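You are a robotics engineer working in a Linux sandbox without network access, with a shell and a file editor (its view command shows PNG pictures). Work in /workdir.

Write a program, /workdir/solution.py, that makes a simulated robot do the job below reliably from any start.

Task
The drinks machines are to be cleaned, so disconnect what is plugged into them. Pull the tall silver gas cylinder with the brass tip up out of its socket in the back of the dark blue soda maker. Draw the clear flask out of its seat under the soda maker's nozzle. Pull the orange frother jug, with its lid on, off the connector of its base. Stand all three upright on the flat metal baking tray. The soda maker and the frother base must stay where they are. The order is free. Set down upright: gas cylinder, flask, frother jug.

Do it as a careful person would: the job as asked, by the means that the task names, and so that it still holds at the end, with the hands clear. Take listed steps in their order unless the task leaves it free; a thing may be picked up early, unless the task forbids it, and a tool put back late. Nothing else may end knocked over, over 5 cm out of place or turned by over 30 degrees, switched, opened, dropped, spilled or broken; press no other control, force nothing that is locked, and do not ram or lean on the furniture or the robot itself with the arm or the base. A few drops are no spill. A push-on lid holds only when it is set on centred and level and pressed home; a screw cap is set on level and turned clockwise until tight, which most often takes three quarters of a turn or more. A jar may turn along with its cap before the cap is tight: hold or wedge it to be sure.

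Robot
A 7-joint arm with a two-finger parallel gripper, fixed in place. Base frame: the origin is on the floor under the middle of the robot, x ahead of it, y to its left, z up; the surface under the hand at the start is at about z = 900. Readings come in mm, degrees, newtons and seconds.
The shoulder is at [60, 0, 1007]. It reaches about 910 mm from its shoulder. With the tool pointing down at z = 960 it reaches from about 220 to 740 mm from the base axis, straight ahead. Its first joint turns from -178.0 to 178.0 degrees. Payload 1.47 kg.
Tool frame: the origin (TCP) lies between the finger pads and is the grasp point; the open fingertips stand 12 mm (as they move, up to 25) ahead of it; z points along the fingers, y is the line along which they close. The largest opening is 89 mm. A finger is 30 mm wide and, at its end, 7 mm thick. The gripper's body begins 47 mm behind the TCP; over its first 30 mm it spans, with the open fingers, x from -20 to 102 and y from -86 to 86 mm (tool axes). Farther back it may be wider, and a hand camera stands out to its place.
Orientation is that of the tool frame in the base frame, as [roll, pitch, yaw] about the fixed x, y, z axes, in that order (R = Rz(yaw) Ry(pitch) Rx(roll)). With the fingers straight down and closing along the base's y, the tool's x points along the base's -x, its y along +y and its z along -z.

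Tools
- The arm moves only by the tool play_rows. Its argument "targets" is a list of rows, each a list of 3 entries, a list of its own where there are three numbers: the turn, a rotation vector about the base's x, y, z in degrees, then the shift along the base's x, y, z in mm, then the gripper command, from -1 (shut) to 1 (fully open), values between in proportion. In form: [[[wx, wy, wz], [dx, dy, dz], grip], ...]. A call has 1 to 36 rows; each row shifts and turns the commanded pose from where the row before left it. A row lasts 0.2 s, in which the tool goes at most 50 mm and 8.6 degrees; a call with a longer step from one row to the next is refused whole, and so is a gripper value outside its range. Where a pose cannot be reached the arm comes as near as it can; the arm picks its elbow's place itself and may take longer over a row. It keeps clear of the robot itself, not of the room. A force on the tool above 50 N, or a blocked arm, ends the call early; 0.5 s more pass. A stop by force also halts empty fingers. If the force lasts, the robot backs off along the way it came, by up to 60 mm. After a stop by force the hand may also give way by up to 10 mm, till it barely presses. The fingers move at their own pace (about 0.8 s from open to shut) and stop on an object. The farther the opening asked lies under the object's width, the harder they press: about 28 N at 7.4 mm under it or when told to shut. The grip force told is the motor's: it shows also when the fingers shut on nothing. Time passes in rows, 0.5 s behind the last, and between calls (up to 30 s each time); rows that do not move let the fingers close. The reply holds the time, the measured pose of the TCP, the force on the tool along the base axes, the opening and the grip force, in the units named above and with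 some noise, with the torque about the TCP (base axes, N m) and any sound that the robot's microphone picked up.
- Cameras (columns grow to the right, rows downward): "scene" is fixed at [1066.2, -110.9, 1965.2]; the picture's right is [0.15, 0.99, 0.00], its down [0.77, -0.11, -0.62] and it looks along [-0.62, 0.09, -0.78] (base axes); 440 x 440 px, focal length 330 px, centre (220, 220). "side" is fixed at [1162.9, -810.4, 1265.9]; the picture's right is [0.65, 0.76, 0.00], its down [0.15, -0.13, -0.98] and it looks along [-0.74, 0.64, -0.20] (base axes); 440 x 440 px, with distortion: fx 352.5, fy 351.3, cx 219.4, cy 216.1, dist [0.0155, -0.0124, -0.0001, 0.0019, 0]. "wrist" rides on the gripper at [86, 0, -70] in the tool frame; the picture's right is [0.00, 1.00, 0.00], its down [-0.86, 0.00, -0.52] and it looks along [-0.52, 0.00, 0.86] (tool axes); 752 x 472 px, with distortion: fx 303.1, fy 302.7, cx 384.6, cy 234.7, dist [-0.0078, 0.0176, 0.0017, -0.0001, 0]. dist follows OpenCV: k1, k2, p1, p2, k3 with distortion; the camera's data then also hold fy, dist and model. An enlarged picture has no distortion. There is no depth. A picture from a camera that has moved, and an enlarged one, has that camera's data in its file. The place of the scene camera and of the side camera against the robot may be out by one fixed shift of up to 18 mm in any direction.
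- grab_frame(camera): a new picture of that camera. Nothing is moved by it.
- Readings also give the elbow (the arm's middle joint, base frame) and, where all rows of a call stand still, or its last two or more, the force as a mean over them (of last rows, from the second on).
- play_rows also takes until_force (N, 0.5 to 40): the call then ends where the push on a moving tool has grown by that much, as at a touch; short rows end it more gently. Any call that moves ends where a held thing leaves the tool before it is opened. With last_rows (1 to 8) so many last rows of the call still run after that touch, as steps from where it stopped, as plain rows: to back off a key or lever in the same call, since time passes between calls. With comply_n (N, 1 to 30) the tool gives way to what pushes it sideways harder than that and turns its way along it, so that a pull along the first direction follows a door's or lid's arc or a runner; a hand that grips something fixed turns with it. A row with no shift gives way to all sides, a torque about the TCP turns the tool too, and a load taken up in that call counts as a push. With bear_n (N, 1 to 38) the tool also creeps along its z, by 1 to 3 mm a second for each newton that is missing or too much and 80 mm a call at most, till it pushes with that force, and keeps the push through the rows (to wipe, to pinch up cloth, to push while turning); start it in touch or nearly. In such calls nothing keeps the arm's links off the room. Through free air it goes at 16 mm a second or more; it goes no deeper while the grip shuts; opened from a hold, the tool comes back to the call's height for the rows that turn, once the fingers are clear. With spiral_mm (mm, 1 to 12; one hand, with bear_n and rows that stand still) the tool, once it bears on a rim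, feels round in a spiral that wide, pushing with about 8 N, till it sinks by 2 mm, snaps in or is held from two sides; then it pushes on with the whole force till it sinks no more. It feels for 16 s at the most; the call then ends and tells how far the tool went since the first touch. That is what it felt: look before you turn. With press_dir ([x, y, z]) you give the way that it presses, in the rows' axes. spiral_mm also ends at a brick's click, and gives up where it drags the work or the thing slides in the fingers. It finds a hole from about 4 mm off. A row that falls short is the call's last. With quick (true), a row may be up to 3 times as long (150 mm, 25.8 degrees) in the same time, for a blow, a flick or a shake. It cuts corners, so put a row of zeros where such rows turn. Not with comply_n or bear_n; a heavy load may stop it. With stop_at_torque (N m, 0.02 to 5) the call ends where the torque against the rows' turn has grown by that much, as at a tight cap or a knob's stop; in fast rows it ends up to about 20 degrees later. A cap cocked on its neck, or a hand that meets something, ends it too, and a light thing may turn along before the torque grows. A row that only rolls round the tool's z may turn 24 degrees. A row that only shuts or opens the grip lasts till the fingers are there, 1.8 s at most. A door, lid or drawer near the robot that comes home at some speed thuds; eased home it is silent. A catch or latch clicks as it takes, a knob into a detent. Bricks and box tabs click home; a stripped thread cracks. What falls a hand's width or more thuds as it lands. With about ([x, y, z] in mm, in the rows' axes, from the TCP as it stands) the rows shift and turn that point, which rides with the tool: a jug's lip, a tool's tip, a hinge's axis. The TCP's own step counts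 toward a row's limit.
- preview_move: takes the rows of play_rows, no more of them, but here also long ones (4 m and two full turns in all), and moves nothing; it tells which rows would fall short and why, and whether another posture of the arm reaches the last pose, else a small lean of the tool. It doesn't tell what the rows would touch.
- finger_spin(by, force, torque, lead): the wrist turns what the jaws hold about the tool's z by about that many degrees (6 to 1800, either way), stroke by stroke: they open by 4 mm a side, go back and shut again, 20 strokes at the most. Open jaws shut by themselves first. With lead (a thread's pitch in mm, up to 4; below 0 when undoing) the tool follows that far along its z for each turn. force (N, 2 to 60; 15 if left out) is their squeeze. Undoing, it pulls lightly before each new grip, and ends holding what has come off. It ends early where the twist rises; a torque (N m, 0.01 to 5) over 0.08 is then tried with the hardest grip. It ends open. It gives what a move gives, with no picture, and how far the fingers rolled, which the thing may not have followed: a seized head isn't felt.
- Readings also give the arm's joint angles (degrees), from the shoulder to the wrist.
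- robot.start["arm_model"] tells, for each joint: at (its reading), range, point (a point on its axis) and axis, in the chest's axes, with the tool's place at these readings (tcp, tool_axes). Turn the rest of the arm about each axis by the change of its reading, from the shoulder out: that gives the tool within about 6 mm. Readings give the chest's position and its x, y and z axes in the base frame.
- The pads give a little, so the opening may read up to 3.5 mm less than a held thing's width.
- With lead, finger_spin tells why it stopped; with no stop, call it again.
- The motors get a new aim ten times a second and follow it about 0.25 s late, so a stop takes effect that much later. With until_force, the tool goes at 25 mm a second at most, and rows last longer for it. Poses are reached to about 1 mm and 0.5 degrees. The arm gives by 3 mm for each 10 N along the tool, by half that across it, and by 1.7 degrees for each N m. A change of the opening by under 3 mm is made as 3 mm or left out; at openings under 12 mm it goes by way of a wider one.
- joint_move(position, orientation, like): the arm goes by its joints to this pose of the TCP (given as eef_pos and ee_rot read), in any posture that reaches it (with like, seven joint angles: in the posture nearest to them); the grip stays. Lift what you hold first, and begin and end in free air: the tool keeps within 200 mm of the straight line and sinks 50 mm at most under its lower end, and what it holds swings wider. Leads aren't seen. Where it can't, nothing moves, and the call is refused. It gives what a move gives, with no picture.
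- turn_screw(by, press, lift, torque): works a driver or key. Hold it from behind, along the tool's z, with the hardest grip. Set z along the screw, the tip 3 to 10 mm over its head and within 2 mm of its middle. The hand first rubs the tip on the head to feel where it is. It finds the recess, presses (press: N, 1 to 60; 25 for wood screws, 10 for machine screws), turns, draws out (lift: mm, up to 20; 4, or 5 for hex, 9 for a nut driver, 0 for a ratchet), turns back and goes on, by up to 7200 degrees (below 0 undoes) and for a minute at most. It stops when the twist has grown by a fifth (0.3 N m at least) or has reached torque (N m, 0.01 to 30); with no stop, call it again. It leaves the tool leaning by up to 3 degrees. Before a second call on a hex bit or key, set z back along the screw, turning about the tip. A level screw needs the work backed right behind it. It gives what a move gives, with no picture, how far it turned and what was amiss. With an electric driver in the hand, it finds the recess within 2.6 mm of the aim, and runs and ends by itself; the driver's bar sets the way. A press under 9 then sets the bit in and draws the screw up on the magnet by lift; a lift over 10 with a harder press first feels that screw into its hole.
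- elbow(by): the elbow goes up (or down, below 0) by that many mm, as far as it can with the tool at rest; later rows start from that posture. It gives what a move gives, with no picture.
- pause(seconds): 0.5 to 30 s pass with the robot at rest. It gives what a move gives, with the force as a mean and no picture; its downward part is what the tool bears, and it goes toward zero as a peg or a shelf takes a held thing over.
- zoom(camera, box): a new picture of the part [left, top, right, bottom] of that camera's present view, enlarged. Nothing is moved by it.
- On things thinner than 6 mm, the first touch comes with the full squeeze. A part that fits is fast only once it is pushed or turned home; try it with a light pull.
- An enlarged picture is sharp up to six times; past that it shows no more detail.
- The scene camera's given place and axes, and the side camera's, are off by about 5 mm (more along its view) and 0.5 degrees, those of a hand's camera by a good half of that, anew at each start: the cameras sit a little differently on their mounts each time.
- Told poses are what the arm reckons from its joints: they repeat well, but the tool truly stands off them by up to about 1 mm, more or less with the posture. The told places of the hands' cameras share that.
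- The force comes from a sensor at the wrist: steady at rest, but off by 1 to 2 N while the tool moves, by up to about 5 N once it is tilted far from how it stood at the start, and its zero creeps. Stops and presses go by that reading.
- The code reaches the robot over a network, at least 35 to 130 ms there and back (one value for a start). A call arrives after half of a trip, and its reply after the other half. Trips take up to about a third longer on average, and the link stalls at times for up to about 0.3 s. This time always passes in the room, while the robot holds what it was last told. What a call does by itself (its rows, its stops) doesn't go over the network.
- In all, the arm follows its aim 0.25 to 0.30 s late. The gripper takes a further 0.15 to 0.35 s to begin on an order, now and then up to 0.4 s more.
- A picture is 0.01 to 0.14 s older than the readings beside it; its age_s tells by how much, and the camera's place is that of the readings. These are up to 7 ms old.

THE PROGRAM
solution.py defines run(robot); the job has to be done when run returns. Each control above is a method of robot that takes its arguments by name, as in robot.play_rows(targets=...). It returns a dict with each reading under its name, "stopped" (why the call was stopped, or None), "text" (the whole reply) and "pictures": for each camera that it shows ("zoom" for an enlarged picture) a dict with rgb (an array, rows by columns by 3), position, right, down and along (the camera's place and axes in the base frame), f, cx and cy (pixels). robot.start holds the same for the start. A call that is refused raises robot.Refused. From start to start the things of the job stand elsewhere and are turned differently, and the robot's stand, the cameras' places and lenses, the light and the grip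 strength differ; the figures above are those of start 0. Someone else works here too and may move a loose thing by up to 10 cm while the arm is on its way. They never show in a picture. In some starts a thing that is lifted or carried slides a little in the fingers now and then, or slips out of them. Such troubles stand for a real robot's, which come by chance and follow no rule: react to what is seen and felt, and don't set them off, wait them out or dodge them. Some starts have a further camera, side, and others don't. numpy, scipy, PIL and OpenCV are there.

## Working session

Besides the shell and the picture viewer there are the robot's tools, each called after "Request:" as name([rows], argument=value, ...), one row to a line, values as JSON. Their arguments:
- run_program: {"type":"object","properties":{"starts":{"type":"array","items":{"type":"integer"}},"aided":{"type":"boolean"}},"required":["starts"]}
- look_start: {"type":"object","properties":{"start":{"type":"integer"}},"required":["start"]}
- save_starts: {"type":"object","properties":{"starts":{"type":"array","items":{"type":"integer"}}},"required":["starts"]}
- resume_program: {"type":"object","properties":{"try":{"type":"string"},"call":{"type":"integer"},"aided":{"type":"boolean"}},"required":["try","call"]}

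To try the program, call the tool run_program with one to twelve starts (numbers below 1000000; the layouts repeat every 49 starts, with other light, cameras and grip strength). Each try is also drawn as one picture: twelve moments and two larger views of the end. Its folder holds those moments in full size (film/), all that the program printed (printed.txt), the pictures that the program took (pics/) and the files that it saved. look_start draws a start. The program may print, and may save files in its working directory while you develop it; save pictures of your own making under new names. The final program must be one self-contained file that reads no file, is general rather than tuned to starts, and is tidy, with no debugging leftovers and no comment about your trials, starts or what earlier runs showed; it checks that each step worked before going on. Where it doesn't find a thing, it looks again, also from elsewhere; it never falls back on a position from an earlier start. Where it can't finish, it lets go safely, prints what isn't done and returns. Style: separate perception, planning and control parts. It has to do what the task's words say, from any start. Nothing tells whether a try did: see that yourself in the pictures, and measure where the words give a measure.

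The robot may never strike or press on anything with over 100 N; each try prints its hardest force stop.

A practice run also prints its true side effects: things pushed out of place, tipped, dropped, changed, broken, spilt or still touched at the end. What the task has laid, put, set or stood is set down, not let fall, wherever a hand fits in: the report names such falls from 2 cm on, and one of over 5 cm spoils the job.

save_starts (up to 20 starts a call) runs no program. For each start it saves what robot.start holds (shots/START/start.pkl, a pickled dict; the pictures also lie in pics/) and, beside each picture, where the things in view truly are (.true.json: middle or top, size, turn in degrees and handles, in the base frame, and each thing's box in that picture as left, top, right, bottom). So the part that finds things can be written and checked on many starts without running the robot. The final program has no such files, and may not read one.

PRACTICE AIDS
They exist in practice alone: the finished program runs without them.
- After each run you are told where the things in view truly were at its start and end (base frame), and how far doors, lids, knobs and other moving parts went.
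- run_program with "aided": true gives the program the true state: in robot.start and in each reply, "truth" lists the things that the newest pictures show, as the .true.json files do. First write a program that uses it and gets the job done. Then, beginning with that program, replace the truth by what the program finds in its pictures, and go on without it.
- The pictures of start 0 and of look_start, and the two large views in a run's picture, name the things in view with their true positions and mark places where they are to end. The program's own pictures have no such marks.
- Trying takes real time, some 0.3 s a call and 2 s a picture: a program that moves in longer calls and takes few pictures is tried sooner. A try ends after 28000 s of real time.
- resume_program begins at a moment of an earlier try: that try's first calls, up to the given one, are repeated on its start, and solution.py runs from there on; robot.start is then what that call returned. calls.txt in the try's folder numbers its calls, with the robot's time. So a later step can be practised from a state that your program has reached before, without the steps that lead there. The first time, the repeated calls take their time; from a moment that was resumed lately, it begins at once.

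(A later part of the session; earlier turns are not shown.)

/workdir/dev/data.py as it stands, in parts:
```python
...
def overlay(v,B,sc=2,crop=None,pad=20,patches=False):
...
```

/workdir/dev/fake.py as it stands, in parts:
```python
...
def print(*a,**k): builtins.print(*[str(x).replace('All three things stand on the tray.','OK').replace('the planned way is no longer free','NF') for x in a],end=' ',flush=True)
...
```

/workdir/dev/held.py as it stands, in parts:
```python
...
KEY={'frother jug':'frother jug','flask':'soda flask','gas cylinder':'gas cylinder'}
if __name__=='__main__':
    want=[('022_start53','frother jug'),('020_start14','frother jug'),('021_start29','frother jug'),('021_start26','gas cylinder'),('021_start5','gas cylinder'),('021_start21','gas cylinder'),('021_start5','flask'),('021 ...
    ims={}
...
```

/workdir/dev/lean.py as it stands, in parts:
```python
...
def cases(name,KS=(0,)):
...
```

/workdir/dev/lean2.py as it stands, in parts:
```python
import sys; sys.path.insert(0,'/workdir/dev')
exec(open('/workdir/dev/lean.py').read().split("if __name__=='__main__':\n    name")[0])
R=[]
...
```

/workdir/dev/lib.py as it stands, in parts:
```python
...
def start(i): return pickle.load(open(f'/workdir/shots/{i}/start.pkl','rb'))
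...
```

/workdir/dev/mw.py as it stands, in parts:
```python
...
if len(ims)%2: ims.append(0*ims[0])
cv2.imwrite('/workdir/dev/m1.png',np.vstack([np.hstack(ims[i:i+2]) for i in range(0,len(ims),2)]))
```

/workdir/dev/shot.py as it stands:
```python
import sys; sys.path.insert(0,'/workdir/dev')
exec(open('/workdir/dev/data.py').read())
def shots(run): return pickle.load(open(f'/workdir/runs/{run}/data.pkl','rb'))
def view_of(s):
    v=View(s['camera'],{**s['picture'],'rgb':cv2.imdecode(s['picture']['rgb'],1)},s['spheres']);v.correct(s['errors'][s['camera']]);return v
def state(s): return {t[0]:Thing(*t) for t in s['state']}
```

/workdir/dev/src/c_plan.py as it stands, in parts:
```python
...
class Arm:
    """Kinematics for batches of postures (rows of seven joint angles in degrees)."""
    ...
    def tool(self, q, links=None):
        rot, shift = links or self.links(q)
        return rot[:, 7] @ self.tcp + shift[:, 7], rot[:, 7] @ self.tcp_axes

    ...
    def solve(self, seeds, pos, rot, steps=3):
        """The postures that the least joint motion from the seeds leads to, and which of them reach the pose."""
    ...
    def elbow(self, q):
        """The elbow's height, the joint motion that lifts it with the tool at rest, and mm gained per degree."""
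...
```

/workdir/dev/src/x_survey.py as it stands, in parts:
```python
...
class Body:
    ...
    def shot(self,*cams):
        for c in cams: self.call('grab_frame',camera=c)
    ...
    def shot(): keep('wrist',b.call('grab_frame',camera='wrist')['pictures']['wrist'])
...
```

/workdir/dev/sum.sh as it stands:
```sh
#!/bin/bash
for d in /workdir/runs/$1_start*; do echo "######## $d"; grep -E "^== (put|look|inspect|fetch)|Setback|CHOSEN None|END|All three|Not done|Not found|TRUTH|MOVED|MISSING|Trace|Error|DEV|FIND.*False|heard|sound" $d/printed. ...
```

Request:
run_program(starts=[100,99,106,107,112,104], aided=true)

```text
start 100: the program ran to its end; ended at 619 s after 221 calls; force stops 0; side effects: none; picture: runs/026_start100/film.png
truly, at the start (base frame, mm): gas cylinder middle [335.0, 68.0, 1073.0], turned 89.0 degrees; baking tray middle [520.0, -458.0, 909.0], turned -90.0 degrees; soda flask middle [458.0, 66.0, 1028.0], turned 89.0 degrees; frother jug middle [510.0, 472.0, 987.0], turned 90.0 degrees; soda maker middle [404.0, 67.0, 1075.0], turned 89.0 degrees; milk frother base middle [527.0, 450.0, 915.0], turned 90.0 degrees; gas key middle [458.0, 66.0, 1228.0], slid to -0.0 (shut 0.0, open 3.0); soda maker head middle [455.0, 66.0, 1197.0], slid to 0.4 (shut 0.0, open 30.0); citrus press ram middle [500.0, -170.0, 1209.0], slid to -0.0 (shut 0.0, open 85.0); citrus press lever middle [422.0, -121.0, 1428.0], turned to -0.0 degrees (shut 0.0, open 105.0); lever citrus press middle [485.0, -170.0, 1095.0], turned 90.0 degrees; lettuce heart leaf middle [590.0, 35.0, 911.0], turned 90.0 degrees; salad plate middle [620.0, 35.0, 910.0], turned 90.0 degrees; lettuce heart leaf middle [650.0, 35.0, 912.0], turned 90.0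 degrees
truly, at the end (base frame, mm): gas cylinder middle [452.0, -328.0, 1056.0], turned 110.0 degrees; baking tray middle [519.0, -458.0, 909.0], turned -90.0 degrees; soda flask middle [534.0, -397.0, 1011.0], turned -154.0 degrees; frother jug middle [495.0, -548.0, 966.0], turned 82.0 degrees; soda maker middle [404.0, 67.0, 1075.0], turned 89.0 degrees; milk frother base middle [527.0, 450.0, 915.0], turned 90.0 degrees; frother lid middle [491.0, -571.0, 1037.0], turned 87.0 degrees; citrus press ram middle [500.0, -170.0, 1209.0], slid to -0.0 (shut 0.0, open 85.0); lever citrus press middle [485.0, -170.0, 1095.0], turned 90.0 degrees; dinner fork middle [460.0, -707.0, 901.0], turned -89.0 degrees; citrus press lever middle [422.0, -121.0, 1428.0], turned to -0.0 degrees (shut 0.0, open 105.0)
truly, parts that move: gas key slides from 0 (shut) to 3 (open) mm: -0 at the start, -0 to -0 on the way, -0 at the end; soda maker head slides from 0 (shut) to 30 (open) mm: 0.4 at the start, 0.2 to 0.4 on the way, 0.2 at the end; citrus press ram slides from 0 (shut) to 85 (open) mm: -0 at the start, -0 to -0 on the way, -0 at the end; citrus press lever turns from 0 (shut) to 105 (open) degrees: -0 at the start, -0 to -0 on the way, -0 at the end; frother key slides from 0 (shut) to 3 (open) mm: -0 at the start, -0 to -0 on the way, -0 at the end; egg boiler switch turns from -8 (shut) to 8 (open) degrees: -8 at the start, -8 to -8 on the way, -8 at the end; cutlery top drawer slides from 0 (shut) to 414 (open) mm: 0 at the start, 0 to 0 on the way, 0 at the end; spinner crank turns from 0 (shut) to 360 (open) degrees: 0 at the start, 0 to 0 on the way, 0 at the end

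start 99: the program ran to its end; ended at 402 s after 155 calls; force stops 0; side effects: none; picture: runs/026_start99/film.png
truly, at the start (base frame, mm): gas cylinder middle [380.0, 232.0, 1073.0], turned -12.0 degrees; baking tray middle [520.0, -458.0, 909.0], turned -90.0 degrees; soda flask middle [355.0, 112.0, 1028.0], turned -12.0 degrees; frother jug middle [510.0, 472.0, 987.0], turned 90.0 degrees; soda maker middle [366.0, 165.0, 1075.0], turned -12.0 degrees; milk frother base middle [527.0, 450.0, 915.0], turned 90.0 degrees; gas key middle [355.0, 112.0, 1228.0], slid to -0.0 (shut 0.0, open 3.0); soda maker head middle [356.0, 115.0, 1197.0], slid to 0.4 (shut 0.0, open 30.0); citrus press lever middle [422.0, -121.0, 1428.0], turned to -0.0 degrees (shut 0.0, open 105.0); citrus press ram middle [500.0, -170.0, 1209.0], slid to -0.0 (shut 0.0, open 85.0); lever citrus press middle [485.0, -170.0, 1095.0], turned 90.0 degrees
truly, at the end (base frame, mm): gas cylinder middle [451.0, -326.0, 1056.0], turned 78.0 degrees; baking tray middle [520.0, -458.0, 909.0], turned -90.0 degrees; soda flask middle [521.0, -395.0, 1011.0], turned -92.0 degrees; frother jug middle [503.0, -551.0, 966.0], turned 57.0 degrees; soda maker middle [366.0, 165.0, 1075.0], turned -12.0 degrees; milk frother base middle [527.0, 450.0, 915.0], turned 90.0 degrees; frother lid middle [490.0, -570.0, 1037.0], turned 57.0 degrees; lever citrus press middle [485.0, -170.0, 1095.0], turned 90.0 degrees; citrus press ram middle [500.0, -170.0, 1209.0], slid to -0.0 (shut 0.0, open 85.0); dinner fork middle [460.0, -707.0, 901.0], turned -89.0 degrees
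truly, parts that move: gas key slides from 0 (shut) to 3 (open) mm: -0 at the start, -0 to -0 on the way, -0 at the end; soda maker head slides from 0 (shut) to 30 (open) mm: 0.4 at the start, 0.3 to 0.4 on the way, 0.3 at the end; citrus press lever turns from 0 (shut) to 105 (open) degrees: -0 at the start, -0 to -0 on the way, -0 at the end; citrus press ram slides from 0 (shut) to 85 (open) mm: -0 at the start, -0 to -0 on the way, -0 at the end; egg boiler switch turns from -8 (shut) to 8 (open) degrees: -8 at the start, -8 to -8 on the way, -8 at the end; frother key slides from 0 (shut) to 3 (open) mm: -0 at the start, -0 to -0 on the way, -0 at the end; cutlery top drawer slides from 0 (shut) to 414 (open) mm: 0 at the start, 0 to 0 on the way, 0 at the end

start 106: the program ran to its end; ended at 427 s after 161 calls; force stops 0; side effects: none; picture: runs/026_start106/film.png
truly, at the start (base frame, mm): gas cylinder middle [457.0, 262.0, 1073.0], turned 88.0 degrees; baking tray middle [520.0, -408.0, 909.0], turned -90.0 degrees; soda flask middle [580.0, 258.0, 1028.0], turned 88.0 degrees; frother jug middle [510.0, 522.0, 987.0], turned 90.0 degrees; soda maker middle [526.0, 260.0, 1075.0], turned 88.0 degrees; milk frother base middle [527.0, 500.0, 915.0], turned 90.0 degrees; citrus press lever middle [422.0, -71.0, 1428.0], turned to -0.0 degrees (shut 0.0, open 105.0); citrus press ram middle [500.0, -120.0, 1209.0], slid to -0.0 (shut 0.0, open 85.0); lever citrus press middle [485.0, -120.0, 1095.0], turned 90.0 degrees
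truly, at the end (base frame, mm): gas cylinder middle [464.0, -271.0, 1057.0], turned 140.0 degrees; baking tray middle [520.0, -408.0, 909.0], turned -90.0 degrees; soda flask middle [518.0, -347.0, 1011.0], turned -42.0 degrees; frother jug middle [487.0, -501.0, 966.0], turned 99.0 degrees; soda maker middle [526.0, 260.0, 1075.0], turned 88.0 degrees; milk frother base middle [527.0, 500.0, 915.0], turned 90.0 degrees; frother lid middle [491.0, -523.0, 1037.0], turned 99.0 degrees; dinner fork middle [460.0, -657.0, 901.0], turned -89.0 degrees; lever citrus press middle [485.0, -120.0, 1095.0], turned 90.0 degrees; citrus press ram middle [500.0, -120.0, 1209.0], slid to -0.0 (shut 0.0, open 85.0); dinner plate middle [500.0, -800.0, 910.0], turned 180.0 degrees; juice glass middle [690.0, -190.0, 945.0], turned 180.0 degrees
truly, parts that move: citrus press lever turns from 0 (shut) to 105 (open) degrees: -0 at the start, -0 to -0 on the way, -0 at the end; citrus press ram slides from 0 (shut) to 85 (open) mm: -0 at the start, -0 to -0 on the way, -0 at the end; fridge door turns from 0 (shut) to 112 (open) degrees: 0 at the start, 0 to 0 on the way, 0 at the end; soda maker head slides from 0 (shut) to 30 (open) mm: 0.4 at the start, 0.3 to 0.4 on the way, 0.3 at the end; gas key slides from 0 (shut) to 3 (open) mm: -0 at the start, -0 to -0 on the way, -0 at the end; frother key slides from 0 (shut) to 3 (open) mm: -0 at the start, -0 to -0 on the way, -0 at the end; egg boiler switch turns from -8 (shut) to 8 (open) degrees: -8 at the start, -8 to -8 on the way, -8 at the end; spinner crank turns from 0 (shut) to 360 (open) degrees: 0 at the start, 0 to 0 on the way, 0 at the end

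start 107: the program ran to its end; ended at 521 s after 187 calls; force stops 0; side effects: none; picture: runs/026_start107/film.png
truly, at the start (base frame, mm): gas cylinder middle [459.0, 257.0, 1073.0], turned -92.0 degrees; baking tray middle [520.0, -408.0, 909.0], turned -90.0 degrees; soda flask middle [336.0, 262.0, 1028.0], turned -92.0 degrees; frother jug middle [510.0, 522.0, 987.0], turned 90.0 degrees; soda maker middle [390.0, 260.0, 1075.0], turned -92.0 degrees; milk frother base middle [527.0, 500.0, 915.0], turned 90.0 degrees; citrus press ram middle [500.0, -120.0, 1209.0], slid to -0.0 (shut 0.0, open 85.0); lever citrus press middle [485.0, -120.0, 1095.0], turned 90.0 degrees; citrus press lever middle [422.0, -71.0, 1428.0], turned to -0.0 degrees (shut 0.0, open 105.0); gas key middle [336.0, 262.0, 1228.0], slid to -0.0 (shut 0.0, open 3.0); soda maker head middle [339.0, 262.0, 1197.0], slid to 0.4 (shut 0.0, open 30.0); juice glass middle [680.0, -80.0, 945.0], turned 180.0 degrees; juice glass middle [690.0, -190.0, 945.0], turned 180.0 degrees
truly, at the end (base frame, mm): gas cylinder middle [452.0, -278.0, 1057.0], turned 128.0 degrees; baking tray middle [520.0, -408.0, 909.0], turned -90.0 degrees; soda flask middle [522.0, -377.0, 1011.0], turned -123.0 degrees; frother jug middle [482.0, -504.0, 966.0], turned 118.0 degrees; soda maker middle [390.0, 260.0, 1075.0], turned -92.0 degrees; milk frother base middle [527.0, 500.0, 915.0], turned 90.0 degrees; frother lid middle [492.0, -525.0, 1037.0], turned 118.0 degrees; lever citrus press middle [485.0, -120.0, 1095.0], turned 90.0 degrees; dinner fork middle [460.0, -657.0, 901.0], turned -89.0 degrees; citrus press ram middle [500.0, -120.0, 1209.0], slid to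 -0.0 (shut 0.0, open 85.0); dinner plate middle [500.0, -800.0, 910.0], turned 180.0 degrees
truly, parts that move: citrus press ram slides from 0 (shut) to 85 (open) mm: -0 at the start, -0 to -0 on the way, -0 at the end; citrus press lever turns from 0 (shut) to 105 (open) degrees: -0 at the start, -0 to -0 on the way, -0 at the end; gas key slides from 0 (shut) to 3 (open) mm: -0 at the start, -0 to -0 on the way, -0 at the end; soda maker head slides from 0 (shut) to 30 (open) mm: 0.4 at the start, 0.3 to 0.4 on the way, 0.3 at the end; frother key slides from 0 (shut) to 3 (open) mm: -0 at the start, -0 to -0 on the way, -0 at the end; egg boiler switch turns from -8 (shut) to 8 (open) degrees: -8 at the start, -8 to -8 on the way, -8 at the end; cutlery top drawer slides from 0 (shut) to 414 (open) mm: 0 at the start, 0 to 0 on the way, 0 at the end; spinner crank turns from 0 (shut) to 360 (open) degrees: 0 at the start, 0 to 0 on the way, 0 at the end

start 112: the program ran to its end; ended at 433 s after 181 calls; force stops 0; side effects: none; picture: runs/026_start112/film.png
truly, at the start (base frame, mm): gas cylinder middle [361.0, 165.0, 1073.0], turned 176.0 degrees; baking tray middle [520.0, -408.0, 909.0], turned -90.0 degrees; soda flask middle [370.0, 288.0, 1028.0], turned 176.0 degrees; frother jug middle [510.0, 522.0, 987.0], turned 90.0 degrees; soda maker middle [366.0, 234.0, 1075.0], turned 176.0 degrees; milk frother base middle [527.0, 500.0, 915.0], turned 90.0 degrees; citrus press lever middle [422.0, -71.0, 1428.0], turned to -0.0 degrees (shut 0.0, open 105.0); citrus press ram middle [500.0, -120.0, 1209.0], slid to -0.0 (shut 0.0, open 85.0); gas key middle [370.0, 288.0, 1228.0], slid to -0.0 (shut 0.0, open 3.0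); soda maker head middle [370.0, 285.0, 1197.0], slid to 0.4 (shut 0.0, open 30.0); lever citrus press middle [485.0, -120.0, 1095.0], turned 90.0 degrees
truly, at the end (base frame, mm): gas cylinder middle [449.0, -277.0, 1056.0], turned 144.0 degrees; baking tray middle [519.0, -408.0, 909.0], turned -90.0 degrees; soda flask middle [524.0, -378.0, 1011.0], turned -168.0 degrees; frother jug middle [514.0, -518.0, 966.0], turned 26.0 degrees; soda maker middle [366.0, 234.0, 1075.0], turned 176.0 degrees; milk frother base middle [527.0, 500.0, 915.0], turned 90.0 degrees; frother lid middle [494.0, -529.0, 1037.0], turned 31.0 degrees; dinner fork middle [460.0, -657.0, 901.0], turned -89.0 degrees; lever citrus press middle [485.0, -120.0, 1095.0], turned 90.0 degrees; citrus press ram middle [500.0, -120.0, 1209.0], slid to -0.0 (shut 0.0, open 85.0)
truly, parts that move: citrus press lever turns from 0 (shut) to 105 (open) degrees: -0 at the start, -0 to -0 on the way, -0 at the end; citrus press ram slides from 0 (shut) to 85 (open) mm: -0 at the start, -0 to -0 on the way, -0 at the end; gas key slides from 0 (shut) to 3 (open) mm: -0 at the start, -0 to -0 on the way, -0 at the end; soda maker head slides from 0 (shut) to 30 (open) mm: 0.4 at the start, 0.3 to 0.4 on the way, 0.3 at the end; frother key slides from 0 (shut) to 3 (open) mm: -0 at the start, -0 to -0 on the way, -0 at the end; egg boiler switch turns from -8 (shut) to 8 (open) degrees: -8 at the start, -8 to -8 on the way, -8 at the end; cutlery top drawer slides from 0 (shut) to 414 (open) mm: 0 at the start, 0 to 0 on the way, 0 at the end

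start 104: the program ran to its end; ended at 479 s after 182 calls; force stops 0; side effects: none; picture: runs/026_start104/film.png
truly, at the start (base frame, mm): gas cylinder middle [536.0, 294.0, 1073.0], turned -85.0 degrees; baking tray middle [520.0, -408.0, 909.0], turned -90.0 degrees; soda flask middle [413.0, 283.0, 1028.0], turned -85.0 degrees; frother jug middle [510.0, 522.0, 987.0], turned 90.0 degrees; soda maker middle [467.0, 288.0, 1075.0], turned -85.0 degrees; milk frother base middle [527.0, 500.0, 915.0], turned 90.0 degrees; citrus press lever middle [422.0, -71.0, 1428.0], turned to -0.0 degrees (shut 0.0, open 105.0); citrus press ram middle [500.0, -120.0, 1209.0], slid to -0.0 (shut 0.0, open 85.0); lever citrus press middle [485.0, -120.0, 1095.0], turned 90.0 degrees; gas key middle [413.0, 283.0, 1228.0], slid to -0.0 (shut 0.0, open 3.0); soda maker head middle [416.0, 284.0, 1197.0], slid to 0.4 (shut 0.0, open 30.0)
truly, at the end (base frame, mm): gas cylinder middle [451.0, -273.0, 1056.0], turned 170.0 degrees; baking tray middle [520.0, -407.0, 909.0], turned -90.0 degrees; soda flask middle [549.0, -342.0, 1011.0], turned -130.0 degrees; frother jug middle [509.0, -498.0, 966.0], turned 102.0 degrees; soda maker middle [467.0, 288.0, 1075.0], turned -85.0 degrees; milk frother base middle [527.0, 500.0, 915.0], turned 90.0 degrees; frother lid middle [514.0, -520.0, 1037.0], turned 114.0 degrees; dinner fork middle [460.0, -657.0, 901.0], turned -89.0 degrees; lever citrus press middle [485.0, -120.0, 1095.0], turned 90.0 degrees; citrus press ram middle [500.0, -120.0, 1209.0], slid to -0.0 (shut 0.0, open 85.0); dinner plate middle [500.0, -800.0, 910.0], turned 180.0 degrees
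truly, parts that move: citrus press lever turns from 0 (shut) to 105 (open) degrees: -0 at the start, -0 to -0 on the way, -0 at the end; citrus press ram slides from 0 (shut) to 85 (open) mm: -0 at the start, -0 to -0 on the way, -0 at the end; gas key slides from 0 (shut) to 3 (open) mm: -0 at the start, -0 to -0 on the way, -0 at the end; soda maker head slides from 0 (shut) to 30 (open) mm: 0.4 at the start, 0.3 to 0.4 on the way, 0.3 at the end; frother key slides from 0 (shut) to 3 (open) mm: -0 at the start, -0 to -0 on the way, -0 at the end; larder door turns from 0 (shut) to 100 (open) degrees: 0 at the start, 0 to 0 on the way, 0 at the end; egg boiler switch turns from -8 (shut) to 8 (open) degrees: -8 at the start, -8 to -8 on the way, -8 at the end; spinner crank turns from 0 (shut) to 360 (open) degrees: 0 at the start, 0 to 0 on the way, 0 at the end
```

```bash
cd /workdir && sed -i 's/MOVED|MISSING/MOVED|PERTURB|MISSING/' dev/sum.sh && dev/sum.sh 026 70 | cut -c1-900; grep -h HANG runs/026*/printed.txt | cut -c9-60 | tr '\n' ';'
```

```text
######## /workdir/runs/026_start100
   PERTURB unfound soda maker;== look_around;i:tray;   PERTURB tray (-60, -70) 8;F:frother jug;   see scene MOVED ['tray'] 0120 | tray 1.6/-0.0/d4 ress 1.2/0.3/d2 ba;Setback: the tray has been moved.;i:tray;   DEV 22mm part1.0 dq [10, 3, -5, 0, -5, -2, 3] q0 [-91.0, -32.3, 148;F:frother jug;i:soda maker;i:soda maker;   PERTURB soda maker (-40, 30) 6;F:flask;   see scene MOVED ['soda maker'] 43501 | tray 1.8/0.2/d1 ress 0.8/0.2;Setback: the soda maker has been moved.;i:soda maker;F:flask;   DEV 32mm part1.0 dq [11, -3, -18, 1, 6, -5, -4] q0 [-88.9, -45.4, 1;Setback: the planned way is no longer free.;Setback: no way found to bring the flask to the tray.;Setback: no way found to bring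 the flask to the tray.;F:gas cylinder;== put_back;Setback: the gas cylinder hasn't come off its seat.;i:soda maker;i:soda maker;i:soda maker;F:gas cylinder;i:tray;All three things stand on the tray.;END 1701s
 [ 13. -59. -19.] tilt 5 yaw 98; [ 2.  2. -5.] tilt 6 yaw -143; [  4.   0. -16.] tilt 0 yaw 115;
######## /workdir/runs/026_start104
   PERTURB unfound tray;== look_around;i:tray;i:frother base;i:frother base;   PERTURB frother base (-30, -45) 0;F:frother jug;   see scene MOVED ['frother base'] 2501 | ress 1.0/-0.4/d1 aker 0.8/-;Setback: the frother base has been moved.;i:frother base;F:frother jug;   DEV 66mm part1.0 dq [12, 7, 26, 0, -25, -13, 0] q0 [-87.0, -92.4, 4;Setback: the planned way is no longer free.;F:flask;F:gas cylinder;i:tray;All three things stand on the tray.;END 1305s;
 [ 10. -59. -17.] tilt 7 yaw 100; [ 2. -0.  7.] tilt 0 yaw -111; [10.  0. -4.] tilt 0 yaw 135;
######## /workdir/runs/026_start106
   PERTURB unfound tray;== look_around;i:tray;i:frother base;i:frother base;   PERTURB frother base (-30, -45) 0;F:frother jug;   see wrist MOVED ['frother base'] 1311 | ress 0.9/0.1/d1 aker 0.8/0.;Setback: the frother base has been moved.;i:frother base;F:frother jug;F:flask;Setback: the planned way is no longer free.;F:gas cylinder;Setback: the planned way is no longer free.;   TRUTH gas cylinder [460.0, -275.0, 1057.0] 140.0 -> [464.0, -271.0,;i:tray;All three things stand on the tray.;END 1204s;
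 [ 13. -58. -14.] tilt 0 yaw 99; [ 9. -1.  5.] tilt 0 yaw -25; [  3.   0. -12.] tilt 6 yaw 117;
######## /workdir/runs/026_start107
   PERTURB unfound soda maker;== look_around;i:frother base;i:frother base;   PERTURB tray (-60, -70) 8;F:frother jug;   see scene MOVED ['tray'] 0121 | tray 2.0/0.1/d2 ress 2.5/0.1/d1 bas;Setback: the tray has been moved.;i:tray;F:frother jug;i:soda maker;   PERTURB soda maker (-40, 30) 6;F:flask;   see wrist MOVED ['soda maker'] 52511 | tray 1.9/0.1/d1 ress 1.4/0.1;Setback: the soda maker has been moved.;i:soda maker;F:flask;F:gas cylinder;i:tray;All three things stand on the tray.;END 1433s;
 [ 10. -59. -14.] tilt 1 yaw 100; [ 5. -1.  6.] tilt 0 yaw -80; [ 4. -0.  2.] tilt 0 yaw 115;
######## /workdir/runs/026_start112
   PERTURB unfound soda maker;== look_around;i:tray;i:frother base;i:frother base;   PERTURB tray (-60, -70) 8;F:frother jug;   see scene MOVED ['tray'] 0120 | tray 1.4/0.5/d2 ress 0.4/0.6/d1 bas;Setback: the tray has been moved.;i:tray;F:frother jug;i:soda maker;i:soda maker;i:soda maker;   PERTURB soda maker (-40, 30) 6;F:flask;   see wrist MOVED ['soda maker'] 12511 | tray 1.5/0.4/d1 ress 0.7/0.6;Setback: the soda maker has been moved.;i:soda maker;F:flask;F:gas cylinder;i:tray;All three things stand on the tray.;END 1198s;
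 [ 25. -60. -30.] tilt 6 yaw 97; [-0. -1. -8.] tilt 5 yaw -144; [4. 0. 0.] tilt 0 yaw 117;
######## /workdir/runs/026_start99
   PERTURB unfound tray;== look_around;i:tray;   DEV 52mm part1.0 dq [-10, -5, -17, 1, 15, -10, -2] q0 [-86.1, 3.7,;i:frother base;i:frother base;   PERTURB frother base (-30, -45) 0;F:frother jug;   see scene MOVED ['frother base'] 1301 | ress 1.0/-0.2/d1 aker 0.6/-;Setback: the frother base has been moved.;i:frother base;F:frother jug;F:flask;F:gas cylinder;Setback: the planned way is no longer free.;   DEV 111mm part1.0 dq [19, 10, 36, 1, -28, -2, 22] q0 [-83.2, -69.4,;Setback: the planned way is no longer free.;   DEV 111mm part1.0 dq [19, 9, 36, 1, -28, -2, 21] q0 [-83.5, -69.7,;Setback: the planned way is no longer free.;i:tray;All three things stand on the tray.;END 1115s;
 [  9. -59. -16.] tilt 2 yaw 97; [5. 0. 7.] tilt 0 yaw -85; [5. 0. 2.] tilt 0 yaw 90;
lean 6 spin 2 z 76 off [ 2. -0.  2.] r0.60 0.7s;lean 6 spin 1 z 79 off [ 5. -0. -2.] r0.58 1.8s;lean 8 spin -1 z 82 off [ 3.  0. -5.] r0.60 0.8s;lean 6 spin -2 z 82 off [ 3.  0. -5.] r0.63 0.8s;lean 2 spin 2 z 75 off [2. 1. 3.] r0.63 0.8s;lean 1 spin -9 z 77 off [ 1. -1. -1.] r0.62 0.8s;lean 0 spin -3 z 77 off [-0. -1.  1.] r0.61 0.7s;lean -2 spin -3 z 78 off [ 1. -0. -0.] r0.58 0.8s;lean 6 spin -5 z 90 off [  3. -10. -12.] r0.53 0.8s;lean 4 spin -6 z 89 off [  3. -10. -12.] r0.49 0.7s;lean 0 spin -2 z 75 off [-3.  2.  3.] r0.59 0.8s;lean -2 spin -4 z 75 off [-1.  0.  3.] r0.59 0.7s;
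```

```bash
cd /workdir && grep -v "see " runs/026_start99/printed.txt | grep -B12 -A6 "DEV 111" | cut -c1-210 | head -50; grep -h DEV runs/02[0-9]*/printed.txt | awk '{sub("mm","",$2); if ($2+0>45) print}' | cut -c1-220
```

```text
== grip [879s]
 #120 pause  t326.0 [381.5, 236.9, 1071.2] F [-0.4, -0.1, 0.5] T [0.08, -0.03, 0.05] w 76.5 0.0  
 #121 rows3 [0 0 0] [0 0 0]  t327.8 [381.4, 237.0, 1070.9] F [-0.5, 0.2, 0.7] T [0.15, -0.01, -0.04] w 59.5 26.9  
 #122 rows17 [ 0 -1 62] [0 0 0]  t331.8 [381.2, 235.5, 1133.8] F [-0.4, -0.4, -8.8] T [0.13, -0.04, 0.04] w 59.5 27.8  
 #123 pause  t332.9 [381.4, 235.4, 1133.5] F [-0.4, -0.4, -8.8] T [0.13, -0.04, 0.03] w 59.5 27.5  
 #124 rows13 [-61  20 150] [0 0 0]  t336.1 [321.1, 256.4, 1283.7] F [-0.3, -0.2, -8.7] T [0.14, -0.05, 0.04] w 59.5 27.6  
== deliver [912s]
 #125 rows4 [-76  -9  80] [ 0  0 13]  t337.7 [245.1, 247.4, 1363.5] F [-0.8, -0.1, -8.8] T [0.12, -0.03, 0.09] w 59.5 28.1  
Setback: the planned way is no longer free.
== deliver [916s]
  PLAN 40 goals emmmmem [ 446. -324. 1054.] az-22 p15 o76 c182 2s
 #126 elbow -38.35623885062862 t342.2 [245.5, 247.2, 1363.3] F [-0.3, -0.2, -8.8] T [0.12, -0.01, 0.04] w 59.5 27.6  
   DEV 111mm part1.0 dq [19, 10, 36, 1, -28, -2, 22] q0 [-83.2, -69.4, 47.4, 48.3, -10.7, 131.9, 41.9] mv [0.0, 0.0, 0.0, 0.0, 0.0, 0.0, -34.4]
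Setback: the planned way is no longer free.
== deliver [932s]
  PLAN 35 goals emmmemm [ 446. -325. 1054.] az-12 p15 o76 c182 2s
 #127 elbow -37.61748155475712 t346.5 [245.0, 247.1, 1363.6] F [-0.4, -0.2, -8.9] T [0.11, -0.01, 0.05] w 59.5 27.4  
   DEV 111mm part1.0 dq [19, 9, 36, 1, -28, -2, 21] q0 [-83.5, -69.7, 46.7, 48.4, -10.1, 131.7, 41.5] mv [0.0, 0.0, 0.0, 0.0, 0.0, 0.0, -33.6]
Setback: the planned way is no longer free.
== deliver [946s]
  PLAN 39 goals emmm [ 446. -325. 1054.] az-12 p15 o76 c182 3s
 #128 elbow -35.04782978150683 t351.9 [244.3, 248.3, 1363.5] F [-0.9, -0.2, -8.2] T [0.18, -0.02, 0.12] w 59.5 28.1  
 #129 rows16 [ -47 -430  248] [  0   0 -19]  t355.8 [197.8, -182.5, 1611.4] F [-0.4, -0.2, -8.8] T [0.12, -0.06, 0.04] w 59.5 27.5  
 #130 rows12 [ 251 -186 -106] [ 0  0 68]  t359.7 [450.1, -368.1, 1504.7] F [0.1, -0.1, -8.7] T [0.08, 0.12, -0.01] w 59.5 28.0  
DEV 51 part1.0 dq [-8, 7, -2, 1, 9, -9, -3] q0 [31.7, -38.2, -9.7, 125.6, 49.0, 29.0, -57.6] mv [0.0, 0.0, 0.0, 0.0, 0.0, 0.0, -153.4]
DEV 79 part1.0 dq [-16, -11, -24, -1, 40, 14, -2] q0 [-118.9, -34.1, 44.8, 40.2, 99.3, 57.7, -65.0] mv [0.0, 0.0, 0.0, 0.0, 0.0, 0.0, 13.9]
DEV 66 part1.0 dq [12, 7, 26, 0, -25, -13, 0] q0 [-87.0, -92.4, 45.6, 58.3, 76.6, 86.1, 42.0] mv [0.0, 0.0, 0.0, 0.0, 0.0, 0.0, -27.6]
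DEV 52 part1.0 dq [-10, -5, -17, 1, 15, -10, -2] q0 [-86.1, 3.7, 115.7, 67.7, 60.0, 159.1, 45.8] mv [229.4, -695.7, -229.3, 26.0, -109.0, -23.9, 0.0]
DEV 111 part1.0 dq [19, 10, 36, 1, -28, -2, 22] q0 [-83.2, -69.4, 47.4, 48.3, -10.7, 131.9, 41.9] mv [0.0, 0.0, 0.0, 0.0, 0.0, 0.0, -34.4]
DEV 111 part1.0 dq [19, 9, 36, 1, -28, -2, 21] q0 [-83.5, -69.7, 46.7, 48.4, -10.1, 131.7, 41.5] mv [0.0, 0.0, 0.0, 0.0, 0.0, 0.0, -33.6]
```

```bash
cd /workdir && grep -v "see " runs/026_start100/printed.txt | grep -B16 -A3 "hasn't come" | cut -c1-170; grep -v "see " runs/026_start100/printed.txt | grep -B8 -A6 "no way found" | cut -c1-150
```

```text
 #141 rows15 [-61 350 315] [ 17 -30  39]  t457.6 [469.4, -203.1, 1718.3] F [0.1, -0.4, 0.0] T [0.0, -0.07, 0.08] w 76.4 0.0  
 #142 rows13 [ 86 393 -31] [15 -1 46]  t461.0 [555.1, 189.3, 1687.5] F [-0.3, -0.4, 0.1] T [-0.01, -0.05, 0.08] w 76.4 0.1  
 #143 rows19 [-284   -9 -542] [-27  77  12]  t465.5 [270.6, 180.4, 1145.1] F [-0.3, 0.2, 0.2] T [0.0, -0.05, 0.0] w 76.4 0.0  
 #144 rows19 [ 19 -87 -33] [-93 -30  51]  t470.0 [289.9, 93.3, 1113.1] F [-0.1, -0.4, -0.1] T [0.02, -0.08, 0.08] w 76.4 0.1  
 #147 rows4 [  6  24 -32] [ 0  0 -5]  t473.6 [295.7, 117.7, 1081.4] F [-0.2, -0.4, 0.3] T [0.05, -0.02, 0.1] w 76.4 0.0  
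 #150 rows3 [  4 -27   0] [0 0 3]  t476.5 [299.1, 90.4, 1080.9] F [-0.4, -0.2, 0.0] T [0.02, -0.07, 0.09] w 76.4 0.0  
 #153 rows11 [ 34 -20 -10] [0 0 0]  t480.5 [332.9, 71.4, 1071.0] F [-0.1, -0.4, 0.3] T [0.05, -0.02, 0.09] w 76.4 0.1  
== grip [1344s]
 #156 pause  t482.8 [332.8, 71.5, 1071.0] F [-0.3, -0.4, 0.3] T [0.05, -0.03, 0.1] w 76.4 0.1  
 #157 rows3 [0 0 0] [0 0 0]  t484.6 [332.8, 70.7, 1071.2] F [-1.1, -1.2, 0.2] T [0.1, -0.08, 0.08] w 59.1 27.3  
 #158 rows17 [ 0  0 62] [0 0 0]  t488.6 [332.5, 70.8, 1135.0] F [-1.3, -2.5, 3.3] T [-0.15, 0.03, 0.07] w 59.1 27.8  
 #159 pause  t489.8 [332.5, 70.9, 1135.1] F [-1.5, -2.4, 3.1] T [-0.15, 0.02, 0.08] w 59.1 26.8  
== put_back [1368s]
== lower [1368s]
 #160 pause  t490.8 [332.5, 70.9, 1135.0] F [-1.3, -2.4, 3.2] T [-0.14, 0.03, 0.06] w 59.1 27.1  
 #161 rows3 [0 0 0] [0 0 0]  t493.1 [332.5, 70.8, 1135.0] F [-0.2, -0.3, 0.0] T [0.02, -0.07, 0.08] w 75.6 0.1  
Setback: the gas cylinder hasn't come off its seat.
 #162 rows5 [-33  20 -54] [0 0 0]  t496.4 [300.0, 91.4, 1078.0] F [-0.3, 0.4, -0.2] T [0.0, -0.08, 0.03] w 75.6 0.0  
 #163 rows3 [-4 26  3] [ 0  0 -2]  t498.1 [295.5, 117.0, 1081.7] F [-0.1, -0.3, 0.1] T [0.03, -0.05, 0.07] w 75.6 0.2  
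 #164 rows3 [ -6 -24  31] [-1  0  4]  t500.3 [290.4, 93.3, 1112.6] F [-0.1, -0.1, 0.0] T [0.02, -0.06, 0.05] w 75.6 0.0  
 #105 rows9 [ 16 110   1] [ 1  0 19]  t333.3 [477.4, 179.3, 1036.6] F [0.2, 0.0, -0.7] T [0.07, -0.03, -0.01] w 76.7 25.5  
 #106 rows10 [-30  18 118] [0 0 9]  t336.0 [447.0, 198.0, 1153.6] F [0.1, -0.1, -0.8] T [0.06, -0.02, 0.0] w 76.7 25.4  
== deliver [930s]
 #107 elbow 42.99798963370284 t337.7 [446.8, 198.6, 1154.2] F [-0.3, 0.2, -1.0] T [0.01, -0.03, 0.03] w 76.7 25.7  
   DEV 32mm part1.0 dq [11, -3, -18, 1, 6, -5, -4] q0 [-88.9, -45.4, 112.8, 73.5, -29.5, 118.8, -76.9] mv [0.0, 0.0, 0.0, 0.0, 0.0, 0.0, 39.0]
Setback: the planned way is no longer free.
== deliver [935s]
  PLAN 31 goals None None 5s
Setback: no way found to bring the flask to the tray.
== deliver [942s]
  PLAN 31 goals None None 5s
Setback: no way found to bring the flask to the tray.
== deliver [949s]
  PLAN 42 goals memmmmmm [ 518. -394. 1004.] az-11 p15dn o88.5 c72 7s
 #108 rows2 [ 0 -7 19] [0 0 3]  t361.5 [447.3, 190.9, 1173.4] F [-0.2, -0.4, -1.0] T [0.05, -0.03, 0.04] w 76.7 26.3  
 #109 elbow -41.35785418928631 t363.1 [447.4, 190.5, 1173.3] F [-0.4, -0.2, -1.0] T [0.03, -0.04, 0.05] w 76.7 25.7  
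 #110 rows8 [-61   7 249] [ 0  0 14]  t365.4 [386.3, 197.6, 1422.0] F [0.5, -0.3, -1.7] T [-0.03, -0.03, -0.03] w 76.7 25.0  
 #111 rows15 [-298 -326  151] [  1   0 -82]  t369.1 [88.5, -128.8, 1573.1] F [0.1, 0.2, -1.1] T [-0.03, -0.03, 0.05] w 75.6 23.4  
```

```bash
cd /workdir && cat > /tmp/a.py <<'E'
exec(open('/workdir/dev/shot.py').read())
arm=Arm(lib.start(1))
for q0,rise in (([-83.2,-69.4,47.4,48.3,-10.7,131.9,41.9],-34.4),([-87.0,-92.4,45.6,58.3,76.6,86.1,42.0],-27.6),([-118.9,-34.1,44.8,40.2,99.3,57.7,-65.0],13.9),([-88.9,-45.4,112.8,73.5,-29.5,118.8,-76.9],39)):
    q=np.array([q0]);pos,rot=arm.tool(q);h0=arm.elbow(q)[0][0];o=[]
    for k in range(13):
        h,way,gain=arm.elbow(q);o.append(f'{h[0]-h0:.0f}({gain[0]:.2f})');q=arm.solve(q+np.sign(rise)*way*7,pos,rot)[0]
    print(rise,*o,q[0].round())
E
python3 /tmp/a.py; grep -n "elbow" runs/026_start99/calls.txt | tail -5; sed -n 124,130p runs/026_start99/calls.txt; grep -A2 "DEV 66" -B2 runs/026_start104/printed.txt | cut -c1-150; ls runs/026_start99 | head
```

```text
-34.4 0(0.90) -6(0.84) -12(0.77) -17(0.69) -21(0.59) -25(0.49) -28(0.38) -30(0.26) -32(0.15) -32(0.04) -32(0.07) -32(0.04) -32(0.07) [-105.  -80.    6.   47.   22.  134.   17.]
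-27.6 0(0.84) -6(0.77) -11(0.70) -15(0.62) -19(0.55) -23(0.47) -26(0.40) -29(0.32) -31(0.24) -32(0.16) -33(0.08) -33(0.01) -33(0.08) [-111. -102.   -3.   59.  123.  111.   45.]
13.9 0(0.28) 2(0.27) 4(0.27) 6(0.27) 8(0.26) 9(0.26) 11(0.26) 13(0.26) 15(0.25) 17(0.25) 18(0.24) 20(0.23) 22(0.22) [-92. -13.  83.  44.  29.  36. -55.]
39 0(1.13) 7(0.98) 14(0.83) 19(0.69) 23(0.57) 27(0.46) 30(0.37) 32(0.29) 34(0.22) 35(0.16) 36(0.10) 36(0.10) 36(0.10) [-119.  -30.  165.   70.  -51.  134.  -60.]
108:108 310.9 s elbow
110:110 314.8 s elbow
126:126 342.2 s elbow
127:127 346.5 s elbow
128:128 351.9 s elbow
124 336.1 s play_rows
125 337.7 s play_rows
126 342.2 s elbow
127 346.5 s elbow
128 351.9 s elbow
129 355.8 s play_rows
130 359.7 s play_rows
  PLAN 48 goals emmmm [ 477. -438.  980.] az0 p34 o24 c8 2s
 #53 elbow -31.637723235312375 t185.3 [488.9, 568.0, 1104.0] F [0.9, -1.9, -4.4] T [0.46, 0.03, 0.22] w 11.5 28.1  
   DEV 66mm part1.0 dq [12, 7, 26, 0, -25, -13, 0] q0 [-87.0, -92.4, 45.6, 58.3, 76.6, 86.1, 42.0] mv [0.0, 0.0, 0.0, 0.0, 0.0, 0.0, -27.6]
Setback: the planned way is no longer free.
== deliver [478s]
calls.txt
data.pkl
film
film.png
pics
printed.txt
solution.py
```

```bash
cd /workdir && cat > /tmp/a.py <<'E'
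import glob,re
R={'gas cylinder':[],'flask':[],'frother jug':[]}
for f in sorted(glob.glob('/workdir/runs/0[12][0-9]_start*/printed.txt')):
    if not 18<=int(f.split('/')[-2][:3]) or int(f.split('/')[-2][:3]) in(23,24,25): continue
    for blk in open(f).read().split('== fetch ')[1:]:
        n=blk.split(' [')[0];h=re.findall(r'HELD \[(.*?)\] tilt (\d+)',blk);c=re.findall(r"CHOSEN \('\[ *(\S+) +(\S+) +(\S+?) *\] az(\S+) p(\S+?)(dn)? o",blk)
        if h and c and n in R: R[n].append((int(h[-1][1]),f.split('/')[-2][1:].replace('_start','/'),c[0][2],c[0][4]+c[0][5],' '.join(h[-1][0].replace('.','').split())))
for n in ('gas cylinder','flask'):
    v=R[n];print(n,len(v),sorted(x[0] for x in v));print('  ',*[x for x in sorted(v)[::-1][:12]],sep='\n   ')
E
python3 /tmp/a.py
```

```text
gas cylinder 50 [0, 0, 0, 0, 0, 0, 0, 0, 0, 0, 0, 0, 0, 0, 0, 0, 0, 0, 0, 0, 0, 0, 0, 0, 0, 0, 0, 0, 0, 0, 0, 0, 0, 0, 0, 1, 1, 1, 1, 1, 2, 2, 2, 2, 2, 3, 3, 5, 5, 8]
  
   (8, '21/26', '1071.', '15', '5 0 -14')
   (5, '26/106', '1071.', '15', '4 -0 -12')
   (5, '22/55', '1072.', '10dn', '7 -0 -12')
   (3, '21/19', '1071.', '10dn', '3 0 -10')
   (3, '19/9', '1116.', '22', '6 0 -61')
   (2, '22/60', '1071.', '15', '4 0 -6')
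   (2, '21/15', '1072.', '15', '8 1 -9')
   (2, '20/20', '1116.', '15', '3 1 -55')
   (2, '20/2', '1116.', '22', '6 -0 -76')
   (2, '19/5', '1115.', '-0dn', '9 0 -89')
   (1, '21/25', '1071.', '15', '4 1 -2')
   (1, '21/24', '1071.', '8', '8 -0 -12')
flask 51 [0, 0, 0, 0, 0, 0, 0, 0, 0, 0, 0, 0, 0, 0, 0, 0, 0, 0, 0, 0, 0, 0, 0, 0, 0, 0, 0, 0, 0, 0, 0, 0, 0, 0, 0, 1, 1, 1, 1, 1, 2, 2, 2, 2, 3, 3, 4, 5, 6, 7, 11]
  
   (11, '19/5', '1033.', '10', '12 -0 -20')
   (7, '26/100', '1021.', '15dn', '3 2 -5')
   (6, '20/0', '1033.', '15dn', '1 0 -16')
   (5, '26/112', '1021.', '14', '0 -0 -8')
   (4, '20/14', '1033.', '10', '8 1 -21')
   (3, '21/5', '1021.', '14', '6 -1 -5')
   (3, '19/9', '1033.', '10', '7 -0 -20')
   (2, '22/53', '1021.', '10', '0 -0 4')
   (2, '22/51', '1022.', '14', '10 -0 2')
   (2, '20/19', '1033.', '10', '-2 -0 -24')
   (2, '19/3', '1035.', '20dn', '16 0 -16')
   (1, '22/60', '1022.', '14', '8 1 -1')
```

```bash
cd /workdir && sed -i 's/if not 19<=int(f.split(.\/.)\[-2\]\[:3\])<=22: continue/if int(f.split("\/")[-2][:3]) not in (19,20,21,22,26): continue/' dev/held.py && cat > /tmp/a.py <<'E'
exec(open('/workdir/dev/lean.py').read().split("if __name__=='__main__':\n    name")[0])
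ims=[]
for r,v,t,point,rot,T in cases('gas cylinder',(1,)):
    if r in('021_start26','026_start106','022_start55','019_start9','020_start2','022_start50'):
        im=overlay(v,{'c':t},1);cv2.putText(im,f"{r} {T['tilt']}",(5,30),0,1,(0,0,255),2);ims.append(cv2.resize(im,None,fx=.6,fy=.6,interpolation=cv2.INTER_AREA))
while len(ims)<6: ims.append(0*ims[0])
cv2.imwrite('/workdir/dev/m1.png',np.vstack([np.hstack(ims[i:i+3]) for i in (0,3)]))
E
python3 /tmp/a.py
```

```text
(no output)
```

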